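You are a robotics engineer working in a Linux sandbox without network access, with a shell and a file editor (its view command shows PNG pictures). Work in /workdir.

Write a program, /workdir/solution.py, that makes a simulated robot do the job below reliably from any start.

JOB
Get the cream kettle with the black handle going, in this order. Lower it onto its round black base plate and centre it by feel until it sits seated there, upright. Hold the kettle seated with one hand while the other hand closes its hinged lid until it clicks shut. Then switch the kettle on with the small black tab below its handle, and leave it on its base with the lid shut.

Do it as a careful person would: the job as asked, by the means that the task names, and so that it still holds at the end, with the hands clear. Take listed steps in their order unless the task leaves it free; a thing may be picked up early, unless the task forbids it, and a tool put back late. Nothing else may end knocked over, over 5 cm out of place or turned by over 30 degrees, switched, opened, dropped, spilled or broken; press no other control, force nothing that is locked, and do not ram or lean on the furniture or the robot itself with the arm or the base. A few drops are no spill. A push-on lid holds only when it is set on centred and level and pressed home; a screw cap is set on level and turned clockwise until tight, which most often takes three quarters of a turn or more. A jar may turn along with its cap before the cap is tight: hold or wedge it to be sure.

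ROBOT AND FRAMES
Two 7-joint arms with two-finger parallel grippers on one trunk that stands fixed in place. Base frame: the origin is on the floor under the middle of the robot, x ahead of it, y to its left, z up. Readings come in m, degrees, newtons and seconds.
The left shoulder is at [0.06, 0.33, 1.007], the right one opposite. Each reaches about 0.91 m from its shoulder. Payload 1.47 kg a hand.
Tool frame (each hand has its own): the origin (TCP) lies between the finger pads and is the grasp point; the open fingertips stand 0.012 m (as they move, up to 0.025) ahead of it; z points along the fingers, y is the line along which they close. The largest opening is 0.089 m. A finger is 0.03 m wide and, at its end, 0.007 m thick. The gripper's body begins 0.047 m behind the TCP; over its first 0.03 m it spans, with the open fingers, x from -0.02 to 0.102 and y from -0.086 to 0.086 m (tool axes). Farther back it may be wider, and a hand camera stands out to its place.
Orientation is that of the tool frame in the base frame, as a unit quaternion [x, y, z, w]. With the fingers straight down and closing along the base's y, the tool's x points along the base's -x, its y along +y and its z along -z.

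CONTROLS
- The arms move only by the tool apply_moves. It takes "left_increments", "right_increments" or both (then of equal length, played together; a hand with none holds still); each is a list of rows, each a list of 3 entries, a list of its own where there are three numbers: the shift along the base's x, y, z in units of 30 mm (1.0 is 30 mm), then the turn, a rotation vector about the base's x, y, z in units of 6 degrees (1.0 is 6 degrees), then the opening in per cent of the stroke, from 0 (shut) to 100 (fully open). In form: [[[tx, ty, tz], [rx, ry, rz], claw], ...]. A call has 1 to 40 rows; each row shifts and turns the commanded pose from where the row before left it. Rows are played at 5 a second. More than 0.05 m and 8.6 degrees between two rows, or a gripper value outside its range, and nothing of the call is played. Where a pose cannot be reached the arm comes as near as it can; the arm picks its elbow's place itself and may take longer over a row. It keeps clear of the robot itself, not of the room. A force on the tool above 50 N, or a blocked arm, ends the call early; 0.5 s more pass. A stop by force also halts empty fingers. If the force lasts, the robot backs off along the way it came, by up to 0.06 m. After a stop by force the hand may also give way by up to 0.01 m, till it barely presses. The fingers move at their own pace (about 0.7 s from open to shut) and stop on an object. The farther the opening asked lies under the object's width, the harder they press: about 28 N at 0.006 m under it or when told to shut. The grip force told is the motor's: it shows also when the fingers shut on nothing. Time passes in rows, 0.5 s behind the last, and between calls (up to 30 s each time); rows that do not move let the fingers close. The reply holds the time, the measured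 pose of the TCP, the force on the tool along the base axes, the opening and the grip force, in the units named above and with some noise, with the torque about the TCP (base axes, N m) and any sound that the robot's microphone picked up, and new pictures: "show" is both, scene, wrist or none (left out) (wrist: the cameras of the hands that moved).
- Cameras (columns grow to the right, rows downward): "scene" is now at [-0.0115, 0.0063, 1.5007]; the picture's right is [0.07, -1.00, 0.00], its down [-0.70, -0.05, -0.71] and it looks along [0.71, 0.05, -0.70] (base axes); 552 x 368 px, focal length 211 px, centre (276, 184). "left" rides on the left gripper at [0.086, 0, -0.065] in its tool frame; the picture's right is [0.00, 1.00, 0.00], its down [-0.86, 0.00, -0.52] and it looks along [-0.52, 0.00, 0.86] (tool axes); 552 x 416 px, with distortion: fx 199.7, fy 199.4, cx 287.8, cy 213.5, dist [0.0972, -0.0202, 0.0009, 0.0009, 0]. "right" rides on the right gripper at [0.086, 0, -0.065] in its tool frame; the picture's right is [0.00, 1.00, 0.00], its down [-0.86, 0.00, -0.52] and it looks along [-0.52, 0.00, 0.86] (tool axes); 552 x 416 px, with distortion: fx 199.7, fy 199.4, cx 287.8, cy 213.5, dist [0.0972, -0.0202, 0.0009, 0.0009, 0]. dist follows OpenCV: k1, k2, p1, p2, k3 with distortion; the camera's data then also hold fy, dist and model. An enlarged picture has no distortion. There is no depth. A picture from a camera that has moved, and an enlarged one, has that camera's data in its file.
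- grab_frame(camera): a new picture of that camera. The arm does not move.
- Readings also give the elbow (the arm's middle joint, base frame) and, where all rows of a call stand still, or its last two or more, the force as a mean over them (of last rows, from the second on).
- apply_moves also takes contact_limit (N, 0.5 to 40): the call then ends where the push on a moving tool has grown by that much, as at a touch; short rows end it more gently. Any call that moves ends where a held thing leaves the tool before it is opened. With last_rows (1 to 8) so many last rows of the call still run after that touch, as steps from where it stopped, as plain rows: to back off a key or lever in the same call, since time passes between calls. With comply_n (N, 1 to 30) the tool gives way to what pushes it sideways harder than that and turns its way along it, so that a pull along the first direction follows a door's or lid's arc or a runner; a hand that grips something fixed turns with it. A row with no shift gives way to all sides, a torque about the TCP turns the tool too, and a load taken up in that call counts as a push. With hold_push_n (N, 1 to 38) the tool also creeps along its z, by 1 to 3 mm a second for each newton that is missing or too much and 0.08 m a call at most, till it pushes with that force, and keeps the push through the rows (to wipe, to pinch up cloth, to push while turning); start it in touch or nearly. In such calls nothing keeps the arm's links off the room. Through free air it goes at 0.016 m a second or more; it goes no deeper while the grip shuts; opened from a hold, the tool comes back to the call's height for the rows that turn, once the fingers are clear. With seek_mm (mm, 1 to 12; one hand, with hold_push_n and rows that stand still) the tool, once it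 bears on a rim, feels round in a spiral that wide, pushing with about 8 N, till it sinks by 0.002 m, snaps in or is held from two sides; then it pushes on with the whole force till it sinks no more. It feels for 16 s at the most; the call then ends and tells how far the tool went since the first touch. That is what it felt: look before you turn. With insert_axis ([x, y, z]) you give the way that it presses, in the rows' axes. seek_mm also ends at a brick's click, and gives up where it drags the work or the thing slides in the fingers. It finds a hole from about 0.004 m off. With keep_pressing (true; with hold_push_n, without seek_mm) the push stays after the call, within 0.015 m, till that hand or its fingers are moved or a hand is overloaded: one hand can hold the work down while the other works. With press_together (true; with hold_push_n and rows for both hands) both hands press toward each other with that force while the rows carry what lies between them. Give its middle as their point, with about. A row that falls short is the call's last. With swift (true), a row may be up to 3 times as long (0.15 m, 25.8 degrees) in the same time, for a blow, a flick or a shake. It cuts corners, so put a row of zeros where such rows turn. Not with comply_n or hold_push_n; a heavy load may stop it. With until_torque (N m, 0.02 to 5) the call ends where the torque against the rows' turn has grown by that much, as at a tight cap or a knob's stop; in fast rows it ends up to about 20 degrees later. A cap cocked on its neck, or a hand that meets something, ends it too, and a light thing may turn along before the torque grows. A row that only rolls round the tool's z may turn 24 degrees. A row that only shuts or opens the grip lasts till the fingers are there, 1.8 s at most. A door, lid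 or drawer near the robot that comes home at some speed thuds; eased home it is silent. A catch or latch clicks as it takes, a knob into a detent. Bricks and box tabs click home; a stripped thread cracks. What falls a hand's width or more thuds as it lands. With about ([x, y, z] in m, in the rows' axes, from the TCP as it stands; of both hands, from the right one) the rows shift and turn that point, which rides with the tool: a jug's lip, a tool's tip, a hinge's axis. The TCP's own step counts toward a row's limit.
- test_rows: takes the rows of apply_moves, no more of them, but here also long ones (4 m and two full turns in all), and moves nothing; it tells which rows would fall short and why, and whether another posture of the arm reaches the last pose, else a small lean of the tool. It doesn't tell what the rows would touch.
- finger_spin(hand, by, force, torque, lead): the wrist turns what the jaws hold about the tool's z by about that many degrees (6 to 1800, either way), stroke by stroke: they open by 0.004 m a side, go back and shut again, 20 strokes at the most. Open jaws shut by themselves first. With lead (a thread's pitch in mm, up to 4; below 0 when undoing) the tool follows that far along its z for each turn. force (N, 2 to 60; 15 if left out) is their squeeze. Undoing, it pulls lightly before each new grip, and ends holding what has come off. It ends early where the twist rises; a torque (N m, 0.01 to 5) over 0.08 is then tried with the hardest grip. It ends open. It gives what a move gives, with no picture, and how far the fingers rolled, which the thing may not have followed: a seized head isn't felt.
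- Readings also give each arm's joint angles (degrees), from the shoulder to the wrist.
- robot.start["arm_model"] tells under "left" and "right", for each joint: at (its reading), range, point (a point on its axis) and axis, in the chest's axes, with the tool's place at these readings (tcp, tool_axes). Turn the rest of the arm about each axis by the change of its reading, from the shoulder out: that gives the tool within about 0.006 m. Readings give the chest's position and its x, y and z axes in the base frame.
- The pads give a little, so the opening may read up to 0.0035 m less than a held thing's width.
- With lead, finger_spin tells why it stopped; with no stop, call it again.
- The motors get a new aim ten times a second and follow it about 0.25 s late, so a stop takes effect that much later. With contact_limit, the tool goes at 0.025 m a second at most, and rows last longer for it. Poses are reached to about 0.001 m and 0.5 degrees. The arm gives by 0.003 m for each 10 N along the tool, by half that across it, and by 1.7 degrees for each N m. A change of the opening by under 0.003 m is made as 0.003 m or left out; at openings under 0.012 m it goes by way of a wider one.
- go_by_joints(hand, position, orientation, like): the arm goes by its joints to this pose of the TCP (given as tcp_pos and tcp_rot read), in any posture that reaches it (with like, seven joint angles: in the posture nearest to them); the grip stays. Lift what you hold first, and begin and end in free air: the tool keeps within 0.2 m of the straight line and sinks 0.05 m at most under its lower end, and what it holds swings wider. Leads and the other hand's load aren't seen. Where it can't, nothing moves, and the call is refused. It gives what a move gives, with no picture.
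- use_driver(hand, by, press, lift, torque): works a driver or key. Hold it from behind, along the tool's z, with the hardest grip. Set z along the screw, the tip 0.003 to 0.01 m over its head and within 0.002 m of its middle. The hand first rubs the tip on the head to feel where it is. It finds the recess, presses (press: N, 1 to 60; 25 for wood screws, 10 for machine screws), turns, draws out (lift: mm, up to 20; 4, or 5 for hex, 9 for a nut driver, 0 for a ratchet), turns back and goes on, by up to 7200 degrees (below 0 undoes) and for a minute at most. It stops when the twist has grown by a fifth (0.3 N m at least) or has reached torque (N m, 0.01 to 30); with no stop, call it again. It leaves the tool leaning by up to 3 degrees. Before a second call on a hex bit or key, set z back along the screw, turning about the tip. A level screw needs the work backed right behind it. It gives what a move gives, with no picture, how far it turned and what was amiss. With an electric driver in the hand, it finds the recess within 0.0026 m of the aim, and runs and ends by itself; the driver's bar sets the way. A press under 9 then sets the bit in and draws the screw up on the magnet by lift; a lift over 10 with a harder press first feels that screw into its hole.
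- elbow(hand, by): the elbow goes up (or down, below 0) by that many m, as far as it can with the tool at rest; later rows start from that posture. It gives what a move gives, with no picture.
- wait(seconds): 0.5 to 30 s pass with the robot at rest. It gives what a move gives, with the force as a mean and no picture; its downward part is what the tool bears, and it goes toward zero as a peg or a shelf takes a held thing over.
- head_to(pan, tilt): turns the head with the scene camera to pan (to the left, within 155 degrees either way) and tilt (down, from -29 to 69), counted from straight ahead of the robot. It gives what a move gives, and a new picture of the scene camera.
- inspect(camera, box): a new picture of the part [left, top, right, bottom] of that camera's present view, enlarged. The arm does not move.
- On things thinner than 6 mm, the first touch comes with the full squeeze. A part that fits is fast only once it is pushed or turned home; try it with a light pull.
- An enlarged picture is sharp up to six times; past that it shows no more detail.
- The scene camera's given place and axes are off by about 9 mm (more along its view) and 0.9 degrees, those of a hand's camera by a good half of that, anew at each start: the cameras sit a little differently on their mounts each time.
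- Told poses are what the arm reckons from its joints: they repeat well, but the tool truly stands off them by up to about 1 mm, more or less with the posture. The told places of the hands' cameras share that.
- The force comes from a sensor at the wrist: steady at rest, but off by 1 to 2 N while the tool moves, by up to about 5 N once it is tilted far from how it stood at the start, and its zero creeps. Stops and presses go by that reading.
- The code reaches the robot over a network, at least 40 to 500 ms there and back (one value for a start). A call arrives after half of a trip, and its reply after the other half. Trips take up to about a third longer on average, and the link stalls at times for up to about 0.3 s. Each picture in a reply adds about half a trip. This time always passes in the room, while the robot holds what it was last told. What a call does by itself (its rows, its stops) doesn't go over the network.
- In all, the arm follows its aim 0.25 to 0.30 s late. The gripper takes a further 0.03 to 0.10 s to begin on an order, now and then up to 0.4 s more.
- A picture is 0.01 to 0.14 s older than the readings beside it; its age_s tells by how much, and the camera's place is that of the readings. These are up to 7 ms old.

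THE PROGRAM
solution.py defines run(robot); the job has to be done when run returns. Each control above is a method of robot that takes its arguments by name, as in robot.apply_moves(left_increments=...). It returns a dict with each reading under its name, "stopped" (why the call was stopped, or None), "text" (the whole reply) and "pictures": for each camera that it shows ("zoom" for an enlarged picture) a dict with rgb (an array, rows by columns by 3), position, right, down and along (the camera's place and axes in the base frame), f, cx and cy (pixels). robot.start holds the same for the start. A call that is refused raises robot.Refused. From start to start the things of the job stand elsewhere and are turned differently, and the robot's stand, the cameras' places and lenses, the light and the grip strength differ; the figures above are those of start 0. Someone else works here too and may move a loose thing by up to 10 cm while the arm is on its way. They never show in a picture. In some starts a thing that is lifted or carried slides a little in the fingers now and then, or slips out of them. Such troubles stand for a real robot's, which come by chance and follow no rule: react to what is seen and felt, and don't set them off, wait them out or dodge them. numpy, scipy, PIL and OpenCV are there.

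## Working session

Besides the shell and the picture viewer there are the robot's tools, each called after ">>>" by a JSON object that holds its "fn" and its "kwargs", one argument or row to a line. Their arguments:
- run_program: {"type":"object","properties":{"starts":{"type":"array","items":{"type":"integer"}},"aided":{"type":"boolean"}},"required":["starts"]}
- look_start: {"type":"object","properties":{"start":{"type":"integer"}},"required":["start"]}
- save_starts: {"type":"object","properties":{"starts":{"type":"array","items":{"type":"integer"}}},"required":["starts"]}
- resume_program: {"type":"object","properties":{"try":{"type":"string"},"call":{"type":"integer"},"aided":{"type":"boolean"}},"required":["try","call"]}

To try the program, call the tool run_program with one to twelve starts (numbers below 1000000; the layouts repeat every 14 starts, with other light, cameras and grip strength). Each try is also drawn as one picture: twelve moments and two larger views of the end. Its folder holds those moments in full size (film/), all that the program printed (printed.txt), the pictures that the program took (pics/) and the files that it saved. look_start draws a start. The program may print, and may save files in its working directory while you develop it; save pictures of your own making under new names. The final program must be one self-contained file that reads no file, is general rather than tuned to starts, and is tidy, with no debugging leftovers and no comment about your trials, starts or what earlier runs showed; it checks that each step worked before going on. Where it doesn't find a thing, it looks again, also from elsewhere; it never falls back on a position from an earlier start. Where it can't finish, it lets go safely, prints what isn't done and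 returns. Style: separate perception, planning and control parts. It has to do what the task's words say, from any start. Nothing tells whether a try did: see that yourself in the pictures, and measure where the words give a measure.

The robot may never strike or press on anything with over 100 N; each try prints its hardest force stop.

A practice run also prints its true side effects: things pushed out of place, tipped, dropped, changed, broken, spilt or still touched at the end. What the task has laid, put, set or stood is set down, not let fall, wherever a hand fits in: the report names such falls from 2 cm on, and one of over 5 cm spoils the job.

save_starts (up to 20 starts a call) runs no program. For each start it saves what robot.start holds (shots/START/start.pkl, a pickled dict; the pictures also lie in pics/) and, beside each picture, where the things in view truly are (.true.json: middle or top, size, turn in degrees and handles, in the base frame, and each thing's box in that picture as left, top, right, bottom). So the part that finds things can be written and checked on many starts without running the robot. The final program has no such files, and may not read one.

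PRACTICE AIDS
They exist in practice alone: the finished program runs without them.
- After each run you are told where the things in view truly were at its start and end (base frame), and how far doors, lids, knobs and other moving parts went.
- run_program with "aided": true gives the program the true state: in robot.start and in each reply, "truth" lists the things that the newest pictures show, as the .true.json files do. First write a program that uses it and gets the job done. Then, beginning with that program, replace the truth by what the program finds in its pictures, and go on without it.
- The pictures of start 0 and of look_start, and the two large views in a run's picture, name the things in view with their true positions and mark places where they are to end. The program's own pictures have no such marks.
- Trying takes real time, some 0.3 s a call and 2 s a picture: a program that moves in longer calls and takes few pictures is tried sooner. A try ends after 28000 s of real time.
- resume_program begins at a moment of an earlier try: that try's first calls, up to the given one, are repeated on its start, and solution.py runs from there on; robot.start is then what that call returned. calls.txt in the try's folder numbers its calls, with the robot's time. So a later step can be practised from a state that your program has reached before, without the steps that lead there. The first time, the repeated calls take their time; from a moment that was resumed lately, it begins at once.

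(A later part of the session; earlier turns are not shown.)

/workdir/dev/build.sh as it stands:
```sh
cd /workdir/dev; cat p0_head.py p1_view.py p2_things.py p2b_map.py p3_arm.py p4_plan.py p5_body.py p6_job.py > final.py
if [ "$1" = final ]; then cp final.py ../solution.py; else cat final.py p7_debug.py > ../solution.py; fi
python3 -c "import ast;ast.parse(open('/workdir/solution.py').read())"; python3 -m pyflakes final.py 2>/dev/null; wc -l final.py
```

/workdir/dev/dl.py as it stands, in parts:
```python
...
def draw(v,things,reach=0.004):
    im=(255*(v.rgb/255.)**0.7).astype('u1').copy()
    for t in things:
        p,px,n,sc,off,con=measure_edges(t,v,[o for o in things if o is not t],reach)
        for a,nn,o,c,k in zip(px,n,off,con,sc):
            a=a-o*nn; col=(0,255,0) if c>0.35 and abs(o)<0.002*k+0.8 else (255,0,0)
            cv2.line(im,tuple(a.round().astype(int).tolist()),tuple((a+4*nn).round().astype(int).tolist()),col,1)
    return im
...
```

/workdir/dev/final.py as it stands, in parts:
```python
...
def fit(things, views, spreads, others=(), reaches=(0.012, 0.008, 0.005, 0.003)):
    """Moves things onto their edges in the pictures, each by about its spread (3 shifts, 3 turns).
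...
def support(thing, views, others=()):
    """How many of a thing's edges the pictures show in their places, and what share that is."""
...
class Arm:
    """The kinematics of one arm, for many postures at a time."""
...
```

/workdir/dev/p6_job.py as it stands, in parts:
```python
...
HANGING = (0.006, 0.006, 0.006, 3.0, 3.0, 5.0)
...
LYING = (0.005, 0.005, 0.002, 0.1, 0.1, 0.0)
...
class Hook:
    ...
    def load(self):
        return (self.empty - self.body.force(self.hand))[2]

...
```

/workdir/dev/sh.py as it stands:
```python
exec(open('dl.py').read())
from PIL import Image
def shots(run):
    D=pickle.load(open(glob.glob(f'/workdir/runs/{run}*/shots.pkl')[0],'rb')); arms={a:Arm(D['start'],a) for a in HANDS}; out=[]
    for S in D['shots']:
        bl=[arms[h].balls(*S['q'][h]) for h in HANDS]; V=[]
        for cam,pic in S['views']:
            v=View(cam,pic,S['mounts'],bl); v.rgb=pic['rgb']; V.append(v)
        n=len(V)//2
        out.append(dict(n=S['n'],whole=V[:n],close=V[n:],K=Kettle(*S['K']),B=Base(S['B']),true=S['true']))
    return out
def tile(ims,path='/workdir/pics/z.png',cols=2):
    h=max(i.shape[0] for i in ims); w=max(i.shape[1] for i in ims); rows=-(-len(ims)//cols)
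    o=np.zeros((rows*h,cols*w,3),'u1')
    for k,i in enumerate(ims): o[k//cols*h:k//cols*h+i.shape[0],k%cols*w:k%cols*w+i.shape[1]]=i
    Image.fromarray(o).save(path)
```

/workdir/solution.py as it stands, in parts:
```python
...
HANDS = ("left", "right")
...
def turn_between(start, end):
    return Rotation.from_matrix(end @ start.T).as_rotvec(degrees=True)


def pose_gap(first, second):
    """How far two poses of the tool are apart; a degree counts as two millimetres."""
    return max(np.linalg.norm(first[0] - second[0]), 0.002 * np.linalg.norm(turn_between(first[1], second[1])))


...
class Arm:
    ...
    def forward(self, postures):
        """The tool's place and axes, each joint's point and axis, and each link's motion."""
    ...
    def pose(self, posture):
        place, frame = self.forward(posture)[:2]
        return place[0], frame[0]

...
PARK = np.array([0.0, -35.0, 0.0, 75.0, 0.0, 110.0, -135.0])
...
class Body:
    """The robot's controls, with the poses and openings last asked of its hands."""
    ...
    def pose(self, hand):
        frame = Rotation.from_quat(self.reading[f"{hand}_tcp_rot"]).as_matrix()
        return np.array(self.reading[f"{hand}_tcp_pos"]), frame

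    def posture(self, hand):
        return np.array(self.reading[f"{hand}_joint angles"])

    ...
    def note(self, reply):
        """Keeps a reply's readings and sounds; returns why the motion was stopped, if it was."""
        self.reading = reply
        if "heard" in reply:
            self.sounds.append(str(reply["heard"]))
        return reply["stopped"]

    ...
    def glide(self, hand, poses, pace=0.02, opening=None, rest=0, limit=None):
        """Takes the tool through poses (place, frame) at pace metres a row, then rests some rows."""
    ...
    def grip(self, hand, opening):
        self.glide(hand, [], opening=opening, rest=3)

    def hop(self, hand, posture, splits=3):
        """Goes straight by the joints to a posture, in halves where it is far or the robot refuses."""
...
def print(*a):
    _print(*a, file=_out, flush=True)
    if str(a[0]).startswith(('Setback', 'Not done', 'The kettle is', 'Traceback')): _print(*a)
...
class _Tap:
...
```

View /workdir/runs/019_start25/film.png

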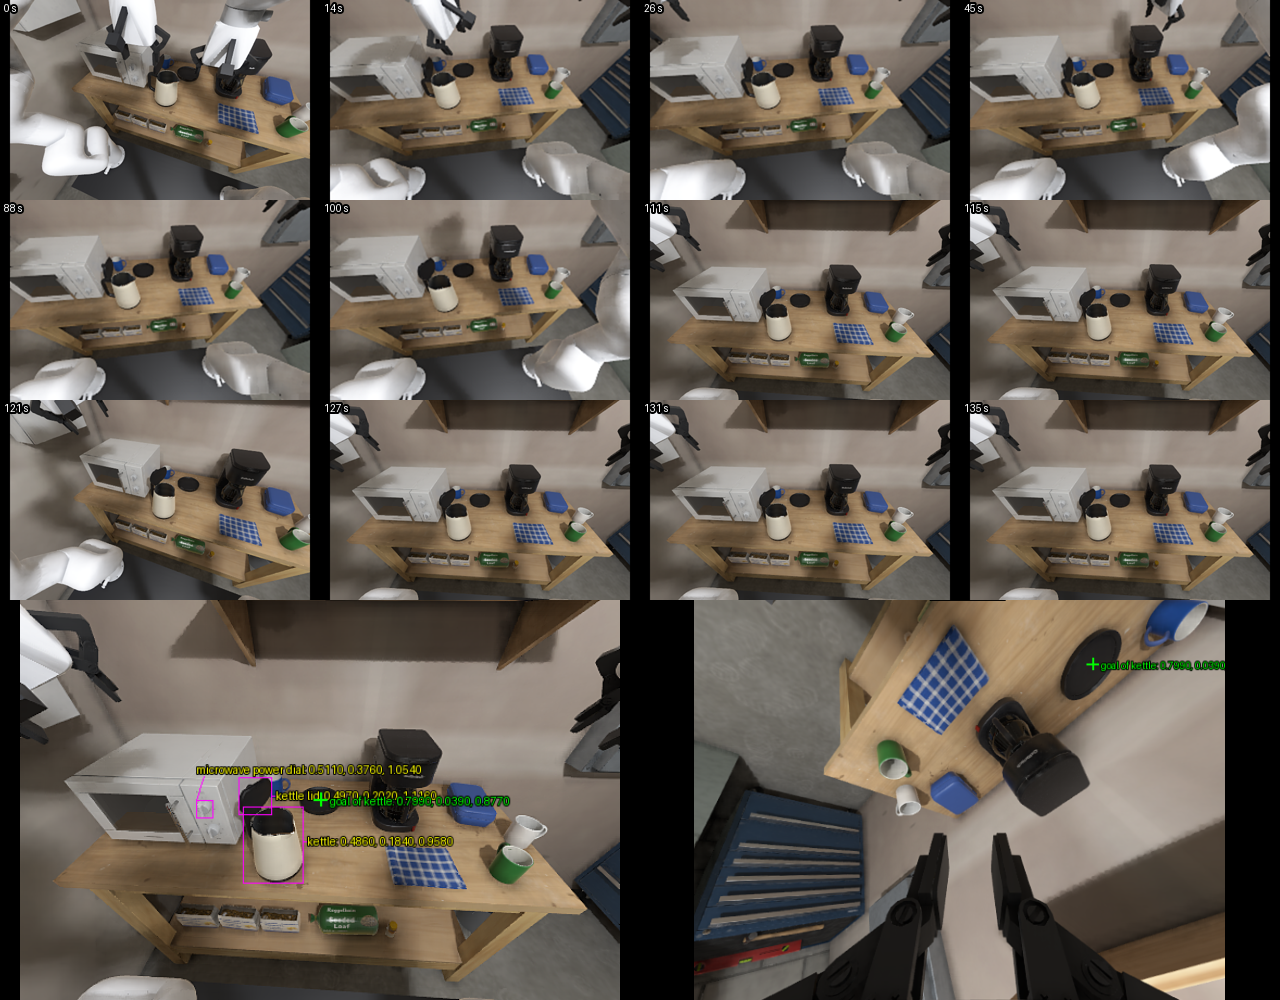

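```bash
cd /workdir/dev && cat > x2.py <<'E'

def run(robot):
    global _tap
    _tap = _Tap(robot); body = Body(_tap)
    def gbj(h, q, **kw):
        p, f = body.arms[h].pose(np.array(q, float))
        try:
            body.note(_tap.go_by_joints(hand=h, position=p.tolist(), orientation=Rotation.from_matrix(f).as_quat().tolist(), like=list(map(float, q))))
            body.aim[h] = p, f
            return str(body.posture(h).round())
        except robot.Refused as e: return 'refused ' + str(e)
    for h in HANDS: body.hop(h, PARK)
    for h, q in [('right',[5,-35,16,109,-56,85,-118]),('right',[20,-16,1,99,61,61,-132]),('right',[19,-45,8,119,-31,66,-117]),('right',[-12,-13,44,86,-48,86,-43]),('left',[33,-6,-1,98,94,36,-136])]:
        q = np.array(q, float); print('==', h, q)
        way = np.linspace(PARK, q, 9); ps, fs = body.arms[h].forward(way)[:2]
        rows = [[((ps[i+1]-ps[i])/0.03).tolist(), (turn_between(fs[i], fs[i+1])/6).tolist(), 100.0] for i in range(8)]
        print('  test', _tap.test_rows(**{h+'_increments': rows})['text'][:400])
        for i in range(1, 9):
            r = gbj(h, way[i]); print('  ', way[i].round(), r)
            if np.abs(body.posture(h)-way[i]).max() > 15 and not r.startswith('ref'): break
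        print('   home', gbj(h, PARK))
        body.glide(h, list(zip(ps[1:], fs[1:])), pace=0.03); print('   glided', body.posture(h).round(), round(1000*pose_gap(body.pose(h), body.aim[h])))
        print('   same place', gbj(h, body.posture(h)))
        print('   like', gbj(h, q))
        print('   home', gbj(h, PARK))
E
bash build.sh && cat x2.py >> ../solution.py
```

```text
1720 final.py
```

>>> {"fn": "run_program", "kwargs": {
  "starts": [24],
  "aided": true
}}

```text
start 24: the program ran to its end; ended at 98 s after 73 calls; force stops 0; side effects: none; picture: runs/020_start24/film.png
truly, at the start (base frame, m): kettle middle [0.397, 0.073, 0.958], turned -59.0 degrees; kettle base top [0.648, 0.144, 0.877], turned -14.0 degrees; kettle lid middle [0.409, 0.054, 1.116], turned to 82.0 degrees (shut 0.0, open 82.0); kettle switch middle [0.326, 0.003, 0.882], turned to 0.0 degrees (shut 0.0, open 14.0); microwave power dial middle [0.461, 0.476, 1.054], turned to 180.0 degrees (shut 0.0, open 180.0); coffee machine lid middle [0.708, -0.17, 1.166], turned to -0.0 degrees (shut 0.0, open 100.0); tea towel middle [0.428, -0.221, 0.863], its own corners [[0.352, -0.331, 0.861], [0.359, -0.332, 0.863], [0.358, -0.324, 0.864], [0.355, -0.322, 0.866]], 27% lying open; microwave timer dial middle [0.461, 0.476, 0.957], turned to 0.0 degrees (shut 0.0, open 300.0)
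truly, at the end (base frame, m): kettle middle [0.397, 0.073, 0.958], turned -59.0 degrees; kettle base top [0.648, 0.144, 0.877], turned -14.0 degrees; kettle lid middle [0.409, 0.054, 1.116], turned to 82.0 degrees (shut 0.0, open 82.0); kettle switch middle [0.326, 0.003, 0.882], turned to 0.0 degrees (shut 0.0, open 14.0); microwave power dial middle [0.461, 0.476, 1.054], turned to 180.0 degrees (shut 0.0, open 180.0)
truly, parts that move: kettle lid turns from 0 (shut) to 82 (open) degrees: 82 at the start, 82 to 82 on the way, 82 at the end; kettle switch turns from 0 (shut) to 14 (open) degrees: 0 at the start, 0 to 0 on the way, 0 at the end; microwave power dial turns from 0 (shut) to 180 (open) degrees: 180 at the start, 180 to 180 on the way, 180 at the end; coffee machine lid turns from 0 (shut) to 100 (open) degrees: -0 at the start, -0 to -0 on the way, -0 at the end; microwave timer dial turns from 0 (shut) to 300 (open) degrees: 0 at the start, 0 to 0 on the way, 0 at the end
```

```bash
cd /workdir && cat runs/020_start24/log.txt | cut -c1-420
```

```text
== right [   5.  -35.   16.  109.  -56.   85. -118.]
  test every row is in reach
   [   1.  -35.    2.   79.   -7.  107. -133.] [   2.  -35.    2.   79.   -8.  107. -132.]
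   [   1.  -35.    4.   84.  -14.  104. -131.] [   2.  -35.    4.   84.  -15.  104. -130.]
   [   2.  -35.    6.   88.  -21.  101. -129.] [   1.  -35.    6.   88.  -20.  100. -129.]
   [   2.  -35.    8.   92.  -28.   98. -126.] [   2.  -35.    8.   92.  -28.   98. -126.]
   [   3.  -35.   10.   96.  -35.   94. -124.] [   4.  -35.   10.   96.  -35.   95. -124.]
   [   4.  -35.   12.  100.  -42.   91. -122.] [   3.  -35.   12.  101.  -42.   91. -122.]
   [   4.  -35.   14.  105.  -49.   88. -120.] [   4.  -35.   14.  105.  -49.   88. -120.]
   [   5.  -35.   16.  109.  -56.   85. -118.] [   4.  -35.   17.  109.  -56.   84. -118.]
   home [  -1.  -35.    0.   75.    1.  110. -136.]
   glided [ -14.  -40.   24.  110.  -46.   76. -124.] 1
   same place [ -14.  -40.   24.  110.  -46.   76. -124.]
   like [   5.  -35.   16.  109.  -56.   85. -118.]
   home [  -1.  -35.    0.   75.    1.  110. -136.]
== right [  20.  -16.    1.   99.   61.   61. -132.]
  test every row is in reach
   [   2.  -33.    0.   78.    8.  104. -135.] [   3.  -32.    0.   78.    7.  104. -135.]
   [   5.  -30.    0.   81.   15.   98. -134.] [   3.  -30.    1.   81.   16.   98. -135.]
   [   8.  -28.    0.   84.   23.   92. -134.] [   6.  -28.    1.   84.   23.   92. -134.]
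   [  10.  -26.    0.   87.   30.   86. -134.] [  12.  -26.   -0.   87.   30.   85. -133.]
   [  12.  -23.    1.   90.   38.   79. -133.] [  14.  -23.   -0.   90.   37.   79. -132.]
   [  15.  -21.    1.   93.   46.   73. -133.] [  17.  -21.   -0.   93.   45.   73. -132.]
   [  18.  -18.    1.   96.   53.   67. -132.] [  19.  -18.    0.   96.   53.   67. -132.]
   [  20.  -16.    1.   99.   61.   61. -132.] [  20.  -16.    1.   99.   61.   61. -132.]
   home [  -1.  -35.    0.   75.    1.  110. -136.]
   glided [  19.  -16.    2.   99.   61.   61. -132.] 0
   same place [  19.  -16.    2.   99.   61.   61. -132.]
   like [  19.  -16.    2.   99.   61.   61. -132.]
   home [  -1.  -35.    0.   75.    0.  110. -136.]
== right [  19.  -45.    8.  119.  -31.   66. -117.]
  test every row is in reach
   [   2.  -36.    1.   80.   -4.  104. -133.] [   4.  -36.    1.   81.   -5.  104. -132.]
   [   5.  -38.    2.   86.   -8.   99. -130.] [   6.  -38.    2.   86.   -8.   99. -130.]
   [   7.  -39.    3.   92.  -12.   94. -128.] [   7.  -39.    3.   91.  -12.   94. -128.]
   [  10.  -40.    4.   97.  -16.   88. -126.] [  11.  -40.    4.   97.  -16.   88. -126.]
   [  12.  -41.    5.  102.  -19.   82. -124.] [  11.  -41.    5.  102.  -19.   83. -124.]
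   [  14.  -42.    6.  108.  -23.   77. -122.] [  14.  -42.    6.  108.  -23.   77. -122.]
   [  17.  -44.    7.  114.  -27.   72. -119.] [  18.  -44.    7.  114.  -28.   72. -119.]
   [  19.  -45.    8.  119.  -31.   66. -117.] [  18.  -45.    8.  119.  -30.   66. -118.]
   home [  -1.  -35.    0.   75.    0.  110. -136.]
   glided [  -2.  -49.   17.  120.  -15.   60. -129.] 0
   same place [   0.  -48.   16.  120.  -16.   61. -128.]
   like [  20.  -45.    8.  119.  -31.   66. -117.]
   home [  -1.  -35.    0.   75.    1.  110. -136.]
== right [-12. -13.  44.  86. -48.  86. -43.]
  test every row is in reach
   [  -2.  -32.    6.   76.   -6.  107. -124.] [   0.  -32.    5.   76.   -7.  107. -122.]
   [  -3.  -30.   11.   78.  -12.  104. -112.] [  -4.  -30.   11.   78.  -11.  104. -112.]
   [  -4.  -27.   16.   79.  -18.  101. -100.] [  -5.  -27.   17.   79.  -18.  101. -101.]
   [ -6. -24.  22.  80. -24.  98. -89.] [ -6. -24.  22.  80. -24.  98. -89.]
   [ -8. -21.  28.  82. -30.  95. -78.] [ -8. -21.  28.  82. -30.  95. -78.]
   [ -9. -18.  33.  83. -36.  92. -66.] [-11. -19.  34.  83. -35.  92. -66.]
   [-10. -16.  38.  85. -42.  89. -54.] [-12. -16.  40.  85. -42.  89. -55.]
   [-12. -13.  44.  86. -48.  86. -43.] [-13. -13.  45.  86. -48.  86. -43.]
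   home [  -1.  -35.    0.   75.    1.  110. -136.]
   glided [-36. -22.  56.  87. -35.  79. -50.] 1
   same place [-36. -22.  56.  87. -35.  79. -50.]
   like [-12. -13.  44.  86. -48.  86. -43.]
   home [  -1.  -35.    0.   75.    1.  110. -136.]
== left [  33.   -6.   -1.   98.   94.   36. -136.]
  test every row is in reach
   [   4.  -31.   -0.   78.   12.  101. -135.] [   5.  -31.   -0.   78.   11.  101. -134.]
   [   8.  -28.   -0.   81.   24.   92. -135.] [  11.  -28.   -1.   81.   22.   91. -134.]
   [  12.  -24.   -0.   84.   35.   82. -135.] [  13.  -24.   -1.   84.   35.   82. -135.]
   [  16.  -20.   -0.   86.   47.   73. -136.] [  17.  -20.   -1.   86.   46.   73. -135.]
   [  21.  -17.   -1.   89.   59.   64. -136.] [  21.  -17.   -1.   89.   59.   64. -136.]
   [  25.  -13.   -1.   92.   70.   54. -136.] [  23.  -13.    0.   92.   71.   55. -136.]
   [  29.  -10.   -1.   95.   82.   45. -136.] [  26.  -10.    2.   95.   82.   46. -135.]
   [  33.   -6.   -1.   98.   94.   36. -136.] [  27.   -6.    4.   98.   94.   37. -136.]
   home [  -0.  -35.   -0.   75.    1.  110. -135.]
   glided [  28.   -6.    4.   98.   94.   37. -136.] 1
   same place [  28.   -6.    4.   98.   94.   37. -136.]
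   like [  28.   -6.    4.   98.   94.   37. -136.]
   home [  -0.  -35.    0.   75.    0.  110. -135.]
```

```bash
cd /workdir/dev && cat > x2.py <<'E'

def run(robot):
    global _tap
    _tap = _Tap(robot); body = Body(_tap)
    def gbj(h, q, like=None):
        p, f = body.arms[h].pose(np.array(q, float)); t = _tap.t
        try:
            body.note(_tap.go_by_joints(hand=h, position=p.tolist(), orientation=Rotation.from_matrix(f).as_quat().tolist(), like=list(map(float, q))))
            body.aim[h] = p, f
            d = np.abs(body.posture(h)-q).max()
            return f'ok{d:.0f} {_tap.t-t:.1f}s' if d < 10 else str(body.posture(h).round()) + f' {_tap.t-t:.1f}s'
        except robot.Refused as e: return 'refused'
    def home(h, q=PARK):
        for _ in range(3):
            for w in np.linspace(body.posture(h), q, 2 + int(np.abs(body.posture(h)-q).max()/25))[1:]: gbj(h, w)
            if np.abs(body.posture(h)-q).max() < 5: break
    for h in HANDS: home(h)
    for h, a, q in [('right',[4,-35,11,98,-38,94,-123],[7,-35,22,120,-75,76,-112]),('right',PARK,[20,-16,1,99,61,61,-132]),('right',PARK,[19,-45,8,119,-31,66,-117]),('right',PARK,[-12,-13,44,86,-48,86,-43])]:
        a, q = np.array(a, float), np.array(q, float); print('==', h, a, q)
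        for op in (0.089, 0.0):
            body.grip(h, op)
            for f in (0.25, 0.5, 0.75, 0.9, 1.0):
                home(h, a); print('  ', op, f, gbj(h, a + f*(q-a)))
        home(h)
E
bash build.sh && cat x2.py >> ../solution.py
```

```text
1720 final.py
```

>>> {"fn": "run_program", "kwargs": {
  "starts": [24],
  "aided": true
}}

```text
start 24: the program ran to its end; ended at 226 s after 159 calls; force stops 0; side effects: none; picture: runs/021_start24/film.png
truly, at the start (base frame, m): kettle middle [0.397, 0.073, 0.958], turned -59.0 degrees; kettle base top [0.648, 0.144, 0.877], turned -14.0 degrees; kettle lid middle [0.409, 0.054, 1.116], turned to 82.0 degrees (shut 0.0, open 82.0); kettle switch middle [0.326, 0.003, 0.882], turned to 0.0 degrees (shut 0.0, open 14.0); microwave power dial middle [0.461, 0.476, 1.054], turned to 180.0 degrees (shut 0.0, open 180.0); coffee machine lid middle [0.708, -0.17, 1.166], turned to -0.0 degrees (shut 0.0, open 100.0); tea towel middle [0.428, -0.221, 0.863], its own corners [[0.352, -0.331, 0.861], [0.359, -0.332, 0.863], [0.358, -0.324, 0.864], [0.355, -0.322, 0.866]], 27% lying open; microwave timer dial middle [0.461, 0.476, 0.957], turned to 0.0 degrees (shut 0.0, open 300.0)
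truly, at the end (base frame, m): kettle middle [0.397, 0.073, 0.958], turned -59.0 degrees; kettle base top [0.648, 0.144, 0.877], turned -14.0 degrees; kettle lid middle [0.409, 0.054, 1.116], turned to 82.0 degrees (shut 0.0, open 82.0); kettle switch middle [0.326, 0.003, 0.882], turned to 0.0 degrees (shut 0.0, open 14.0); microwave power dial middle [0.461, 0.476, 1.054], turned to 180.0 degrees (shut 0.0, open 180.0)
truly, parts that move: kettle lid turns from 0 (shut) to 82 (open) degrees: 82 at the start, 82 to 82 on the way, 82 at the end; kettle switch turns from 0 (shut) to 14 (open) degrees: 0 at the start, 0 to 0 on the way, 0 at the end; microwave power dial turns from 0 (shut) to 180 (open) degrees: 180 at the start, 180 to 180 on the way, 180 at the end; coffee machine lid turns from 0 (shut) to 100 (open) degrees: -0 at the start, -0 to -0 on the way, -0 at the end; microwave timer dial turns from 0 (shut) to 300 (open) degrees: 0 at the start, 0 to 0 on the way, 0 at the end; coffee machine switch turns from -7 (shut) to 7 (open) degrees: -7 at the start, -7 to -7 on the way, -7 at the end
```

```bash
cd /workdir && cat runs/021_start24/log.txt | cut -c1-200
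```

```text
== right [   4.  -35.   11.   98.  -38.   94. -123.] [   7.  -35.   22.  120.  -75.   76. -112.]
   0.089 0.25 ok1 1.0s
   0.089 0.5 [  36.  -32.    2.  107.  -69.   99. -112.] 1.4s
   0.089 0.75 [-73. -36.  65.  78. 151. -67.  44.] 5.1s
   [23] REFUSED go_by_joints it found no way there; nothing moved
   0.089 0.9 refused
   [25] REFUSED go_by_joints it found no way there; nothing moved
   0.089 1.0 refused
   0.0 0.25 ok1 1.0s
   0.0 0.5 [  35.  -32.    2.  108.  -69.   99. -112.] 1.4s
   0.0 0.75 [-74. -36.  64.  78. 152. -66.  42.] 4.9s
   [42] REFUSED go_by_joints it found no way there; nothing moved
   0.0 0.9 refused
   [44] REFUSED go_by_joints it found no way there; nothing moved
   0.0 1.0 refused
== right [   0.  -35.    0.   75.    0.  110. -135.] [  20.  -16.    1.   99.   61.   61. -132.]
   0.089 0.25 ok2 1.2s
   0.089 0.5 ok2 1.4s
   [54] REFUSED go_by_joints it found no way there; nothing moved
   0.089 0.75 refused
   [56] REFUSED go_by_joints it found no way there; nothing moved
   0.089 0.9 refused
   0.089 1.0 [  21.   24.  -16.   36. -113.  -82.   63.] 5.1s
   0.0 0.25 ok2 1.9s
   0.0 0.5 ok2 2.2s
   [73] REFUSED go_by_joints it found no way there; nothing moved
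   0.0 0.75 refused
   [75] REFUSED go_by_joints it found no way there; nothing moved
   0.0 0.9 refused
   0.0 1.0 [  22.   26.  -18.   34. -112.  -82.   64.] 5.0s
== right [   0.  -35.    0.   75.    0.  110. -135.] [  19.  -45.    8.  119.  -31.   66. -117.]
   0.089 0.25 ok2 1.0s
   0.089 0.5 ok1 1.3s
   0.089 0.75 ok1 1.5s
   0.089 0.9 [  42.  -43.   -3.  113.  -43.   80. -108.] 1.8s
   0.089 1.0 [  52.  -44.   -6.  117.  -51.   80. -103.] 1.8s
   0.0 0.25 ok2 1.0s
   0.0 0.5 ok1 1.2s
   0.0 0.75 ok1 1.5s
   0.0 0.9 [  42.  -43.   -3.  113.  -44.   80. -108.] 1.8s
   0.0 1.0 [  52.  -44.   -6.  116.  -51.   80. -103.] 1.9s
== right [   0.  -35.    0.   75.    0.  110. -135.] [-12. -13.  44.  86. -48.  86. -43.]
   0.089 0.25 ok1 1.3s
   0.089 0.5 ok0 1.7s
   0.089 0.75 ok0 2.2s
   0.089 0.9 ok1 2.4s
   0.089 1.0 [-56.  21. 124.  84. -82. 113. -33.] 3.3s
   0.0 0.25 ok0 1.5s
   0.0 0.5 ok0 1.8s
   0.0 0.75 ok1 2.4s
   0.0 0.9 ok0 2.4s
   0.0 1.0 [-57.  20. 124.  83. -81. 113. -33.] 3.2s
```

```bash
cd /workdir/dev && cat > t28.py <<'E'
exec(open('sh.py').read())
np.set_printoptions(precision=0)
st = pickle.load(open('../runs/019_start24/shots.pkl','rb'))['start']
A={h:Arm(st,h) for h in HANDS}
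a1=np.array([4,-35,11,98,-38,94,-123.]); q1=np.array([7,-35,22,120,-75,76,-112.]); q2=np.array([20,-16,1,99,61,61,-132.]); q3=np.array([19,-45,8,119,-31,66,-117.]); q4=np.array([-12,-13,44,86,-48,86,-43.]); P=PARK
f=lambda a,q,t:(a,a+t*(q-a),'right')
rej=[f(a1,q1,.5),f(a1,q1,.75),f(P,q2,.75),f(P,q2,1),f(P,q3,.9),f(P,q3,1),f(P,q4,1),([35,-54,-11,99,-30,90,-138],[70,-73,-22,123,-60,71,-140],'left'),([27,-23,0,89,48,71,-132],[33,-6,-1,98,94,36,-136],'left'),([39,3,-44,89,-105,-69,-32],[35,10,-27,96,-69,-66,-32],'left'),([35,-32,1,107,-69,99,-111],[7,-35,22,120,-75,76,-112],'right'),(P,[15,-22,4,88,-30,75,-33],'right')]
acc=[f(a1,q1,.25),f(P,q2,.5),f(P,q3,.75),f(P,q4,.9),(a1,[36,-32,2,107,-69,99,-112],'right'),(a1,[-73,-36,65,78,151,-67,44],'right'),(P,[21,24,-16,36,-113,-82,63],'right'),(P,[42,-43,-3,113,-43,80,-108],'right'),(P,[52,-44,-6,117,-51,80,-103],'right'),(P,[-56,21,124,84,-82,113,-33],'right'),(P,[106,-54,-20,113,-79,115,-89],'right'),(P,[41,-22,-12,87,-41,81,-27],'right'),([35,-54,-11,99,-30,90,-138],[-1,-27,-12,90,-159,-60,-18],'left'),([27,-23,0,89,48,71,-132],[60,30,-71,69,-64,-71,58],'left'),([39,3,-44,89,-105,-69,-32],[56,-15,-27,113,105,43,146],'left'),(P,[9,20,0,124,102,81,-55],'left')]
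for name,L in (('rej',rej),('acc',acc)):
    print(name)
    for a,q,h in L:
        way=np.linspace(np.array(a,float),np.array(q,float),21); tcp,tool,pts,ax,_=A[h].forward(way); z=1000*pts[:,3:,2]; tz=1000*tcp[:,2]
        print('  tcp',tz[[0,-1]],'dip',round(tz.min()-tz[[0,-1]].min()),' start',z[0],'min',z.min(0),'sink-tcp',z.min(0)-z[0]-min(0,tz[-1]-tz[0]))
print(A['left'].points-A['left'].shoulder)
E
python t28.py
```

```text
rej
  tcp [1364. 1368.] dip 0  start [1277. 1497. 1497. 1463.] min [1276. 1437. 1437. 1423.] sink-tcp [ -1. -61. -61. -41.]
  tcp [1364. 1369.] dip 0  start [1277. 1497. 1497. 1463.] min [1275. 1403. 1403. 1398.] sink-tcp [ -1. -94. -94. -65.]
  tcp [1414. 1379.] dip 0  start [1277. 1589. 1589. 1543.] min [1277. 1478. 1478. 1461.] sink-tcp [ 35. -76. -76. -47.]
  tcp [1414. 1358.] dip 0  start [1277. 1589. 1589. 1543.] min [1277. 1422. 1422. 1412.] sink-tcp [  56. -111. -111.  -75.]
  tcp [1414. 1326.] dip 0  start [1277. 1589. 1589. 1543.] min [1254. 1439. 1439. 1421.] sink-tcp [ 65. -63. -63. -35.]
  tcp [1414. 1313.] dip 0  start [1277. 1589. 1589. 1543.] min [1251. 1418. 1418. 1402.] sink-tcp [ 74. -72. -72. -41.]
  tcp [1414. 1348.] dip 0  start [1277. 1589. 1589. 1543.] min [1277. 1454. 1454. 1425.] sink-tcp [ 65. -70. -70. -53.]
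  tcp [1396. 1344.] dip 0  start [1221. 1513. 1513. 1499.] min [1139. 1396. 1396. 1411.] sink-tcp [-30. -65. -65. -36.]
  tcp [1442. 1367.] dip 0  start [1297. 1507. 1507. 1508.] min [1297. 1369. 1369. 1365.] sink-tcp [ 75. -63. -63. -69.]
  tcp [1292. 1336.] dip 0  start [1298. 1368. 1368. 1334.] min [1287. 1274. 1274. 1314.] sink-tcp [-10. -94. -94. -20.]
  tcp [1370. 1365.] dip 0  start [1283. 1447. 1447. 1426.] min [1275. 1368. 1368. 1370.] sink-tcp [ -3. -74. -74. -51.]
  tcp [1414. 1394.] dip 0  start [1277. 1589. 1589. 1543.] min [1277. 1508. 1508. 1490.] sink-tcp [ 20. -61. -61. -33.]
acc
  tcp [1364. 1365.] dip 0  start [1277. 1497. 1497. 1463.] min [1276. 1468. 1468. 1444.] sink-tcp [ -0. -29. -29. -19.]
  tcp [1414. 1389.] dip 0  start [1277. 1589. 1589. 1543.] min [1277. 1526. 1526. 1497.] sink-tcp [ 25. -39. -39. -22.]
  tcp [1414. 1343.] dip 0  start [1277. 1589. 1589. 1543.] min [1258. 1470. 1470. 1447.] sink-tcp [ 52. -49. -49. -26.]
  tcp [1414. 1355.] dip 0  start [1277. 1589. 1589. 1543.] min [1277. 1472. 1472. 1440.] sink-tcp [ 58. -59. -59. -45.]
  tcp [1364. 1372.] dip -2  start [1277. 1497. 1497. 1463.] min [1277. 1447. 1447. 1427.] sink-tcp [  0. -51. -51. -37.]
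  tcp [1364. 1366.] dip 0  start [1277. 1497. 1497. 1463.] min [1257. 1455. 1455. 1396.] sink-tcp [-19. -42. -42. -68.]
  tcp [1414. 1362.] dip 0  start [1277. 1589. 1589. 1543.] min [1254. 1495. 1495. 1417.] sink-tcp [ 28. -43. -43. -76.]
  tcp [1414. 1323.] dip 0  start [1277. 1589. 1589. 1543.] min [1257. 1447. 1447. 1419.] sink-tcp [ 70. -52. -52. -34.]
  tcp [1414. 1310.] dip 0  start [1277. 1589. 1589. 1543.] min [1254. 1427. 1427. 1399.] sink-tcp [ 81. -59. -59. -40.]
  tcp [1414. 1347.] dip -78  start [1277. 1589. 1589. 1543.] min [1277. 1425. 1425. 1360.] sink-tcp [  66.  -98.  -98. -116.]
  tcp [1414. 1318.] dip 0  start [1277. 1589. 1589. 1543.] min [1219. 1445. 1445. 1406.] sink-tcp [ 38. -49. -49. -41.]
  tcp [1414. 1387.] dip 0  start [1277. 1589. 1589. 1543.] min [1277. 1510. 1510. 1486.] sink-tcp [ 27. -52. -52. -31.]
  tcp [1396. 1337.] dip 0  start [1221. 1513. 1513. 1499.] min [1221. 1513. 1513. 1407.] sink-tcp [ 58.  58.  58. -33.]
  tcp [1442. 1363.] dip 0  start [1297. 1507. 1507. 1508.] min [1252. 1374. 1374. 1362.] sink-tcp [ 33. -55. -55. -68.]
  tcp [1292. 1324.] dip -10  start [1298. 1368. 1368. 1334.] min [1298. 1321. 1321. 1304.] sink-tcp [  0. -47. -47. -31.]
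  tcp [1414.  969.] dip 0  start [1277. 1589. 1589. 1543.] min [1264. 1033. 1033.  970.] sink-tcp [ 432. -112. -112. -129.]
[[ 0.  0.  0.]
 [ 0.  0.  0.]
 [-0.  0.  0.]
 [ 0. -0.  0.]
 [-0.  0.  1.]
 [-0.  0.  1.]
 [-0.  0.  1.]]
```

```bash
cd /workdir/dev && cat > t25.py <<'E'
exec(open('sh.py').read())
S=shots(sys.argv[1]); print([s['n'] for s in S])
ims=[]
for s in S:
    if s['n'] in map(int,sys.argv[2:]):
        ax,yaw,tilt,bb=s['true']
        (K,B),sv=fit([s['K'],s['B']],s['close'],[HANGING,LYING])
        print(s['n'],'prior',1000*(s['B'].place-bb),'fit',1000*(K.place-ax),1000*(B.place-bb),[(v.camera,int(support(B,[v],[K])[0]),round(support(B,[v],[K])[1],2)) for v in sv],[1000*(a.told_place-b.told_place) for a,b in zip(sv,s['close'])])
        for v in sv: ims.append(draw(v,[K,B]))
tile(ims,cols=3)
E
python t25.py 019_start27 80 96
```

```text
[45, 47, 55, 63, 80, 96, 102, 107, 124, 130, 135, 152, 162, 170, 178, 194, 209, 222, 239, 252, 261, 295, 321]
80 prior [ 0.57 -0.47 -2.05] fit [2.61 0.29 0.19] [ 4.88 -7.97 -1.43] [('scene', 0, 0.0), ('left', 26, np.float64(0.96)), ('right', 2, np.float64(0.29))] [array([-0.46, -0.11, -0.42]), array([-0.06, -0.11,  0.91]), array([-0.39,  0.88, -0.01])]
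96 prior [ 4.87 -7.97 -1.43] fit [ 1.43 -0.63 -0.49] [ 5.25 -8.27 -1.39] [('scene', 0, 0.0), ('left', 27, np.float64(0.9)), ('right', 1, np.float64(0.17))] [array([-0.35, -0.21, -0.37]), array([0.11, 0.02, 1.45]), array([0.38, 0.31, 0.05])]
```

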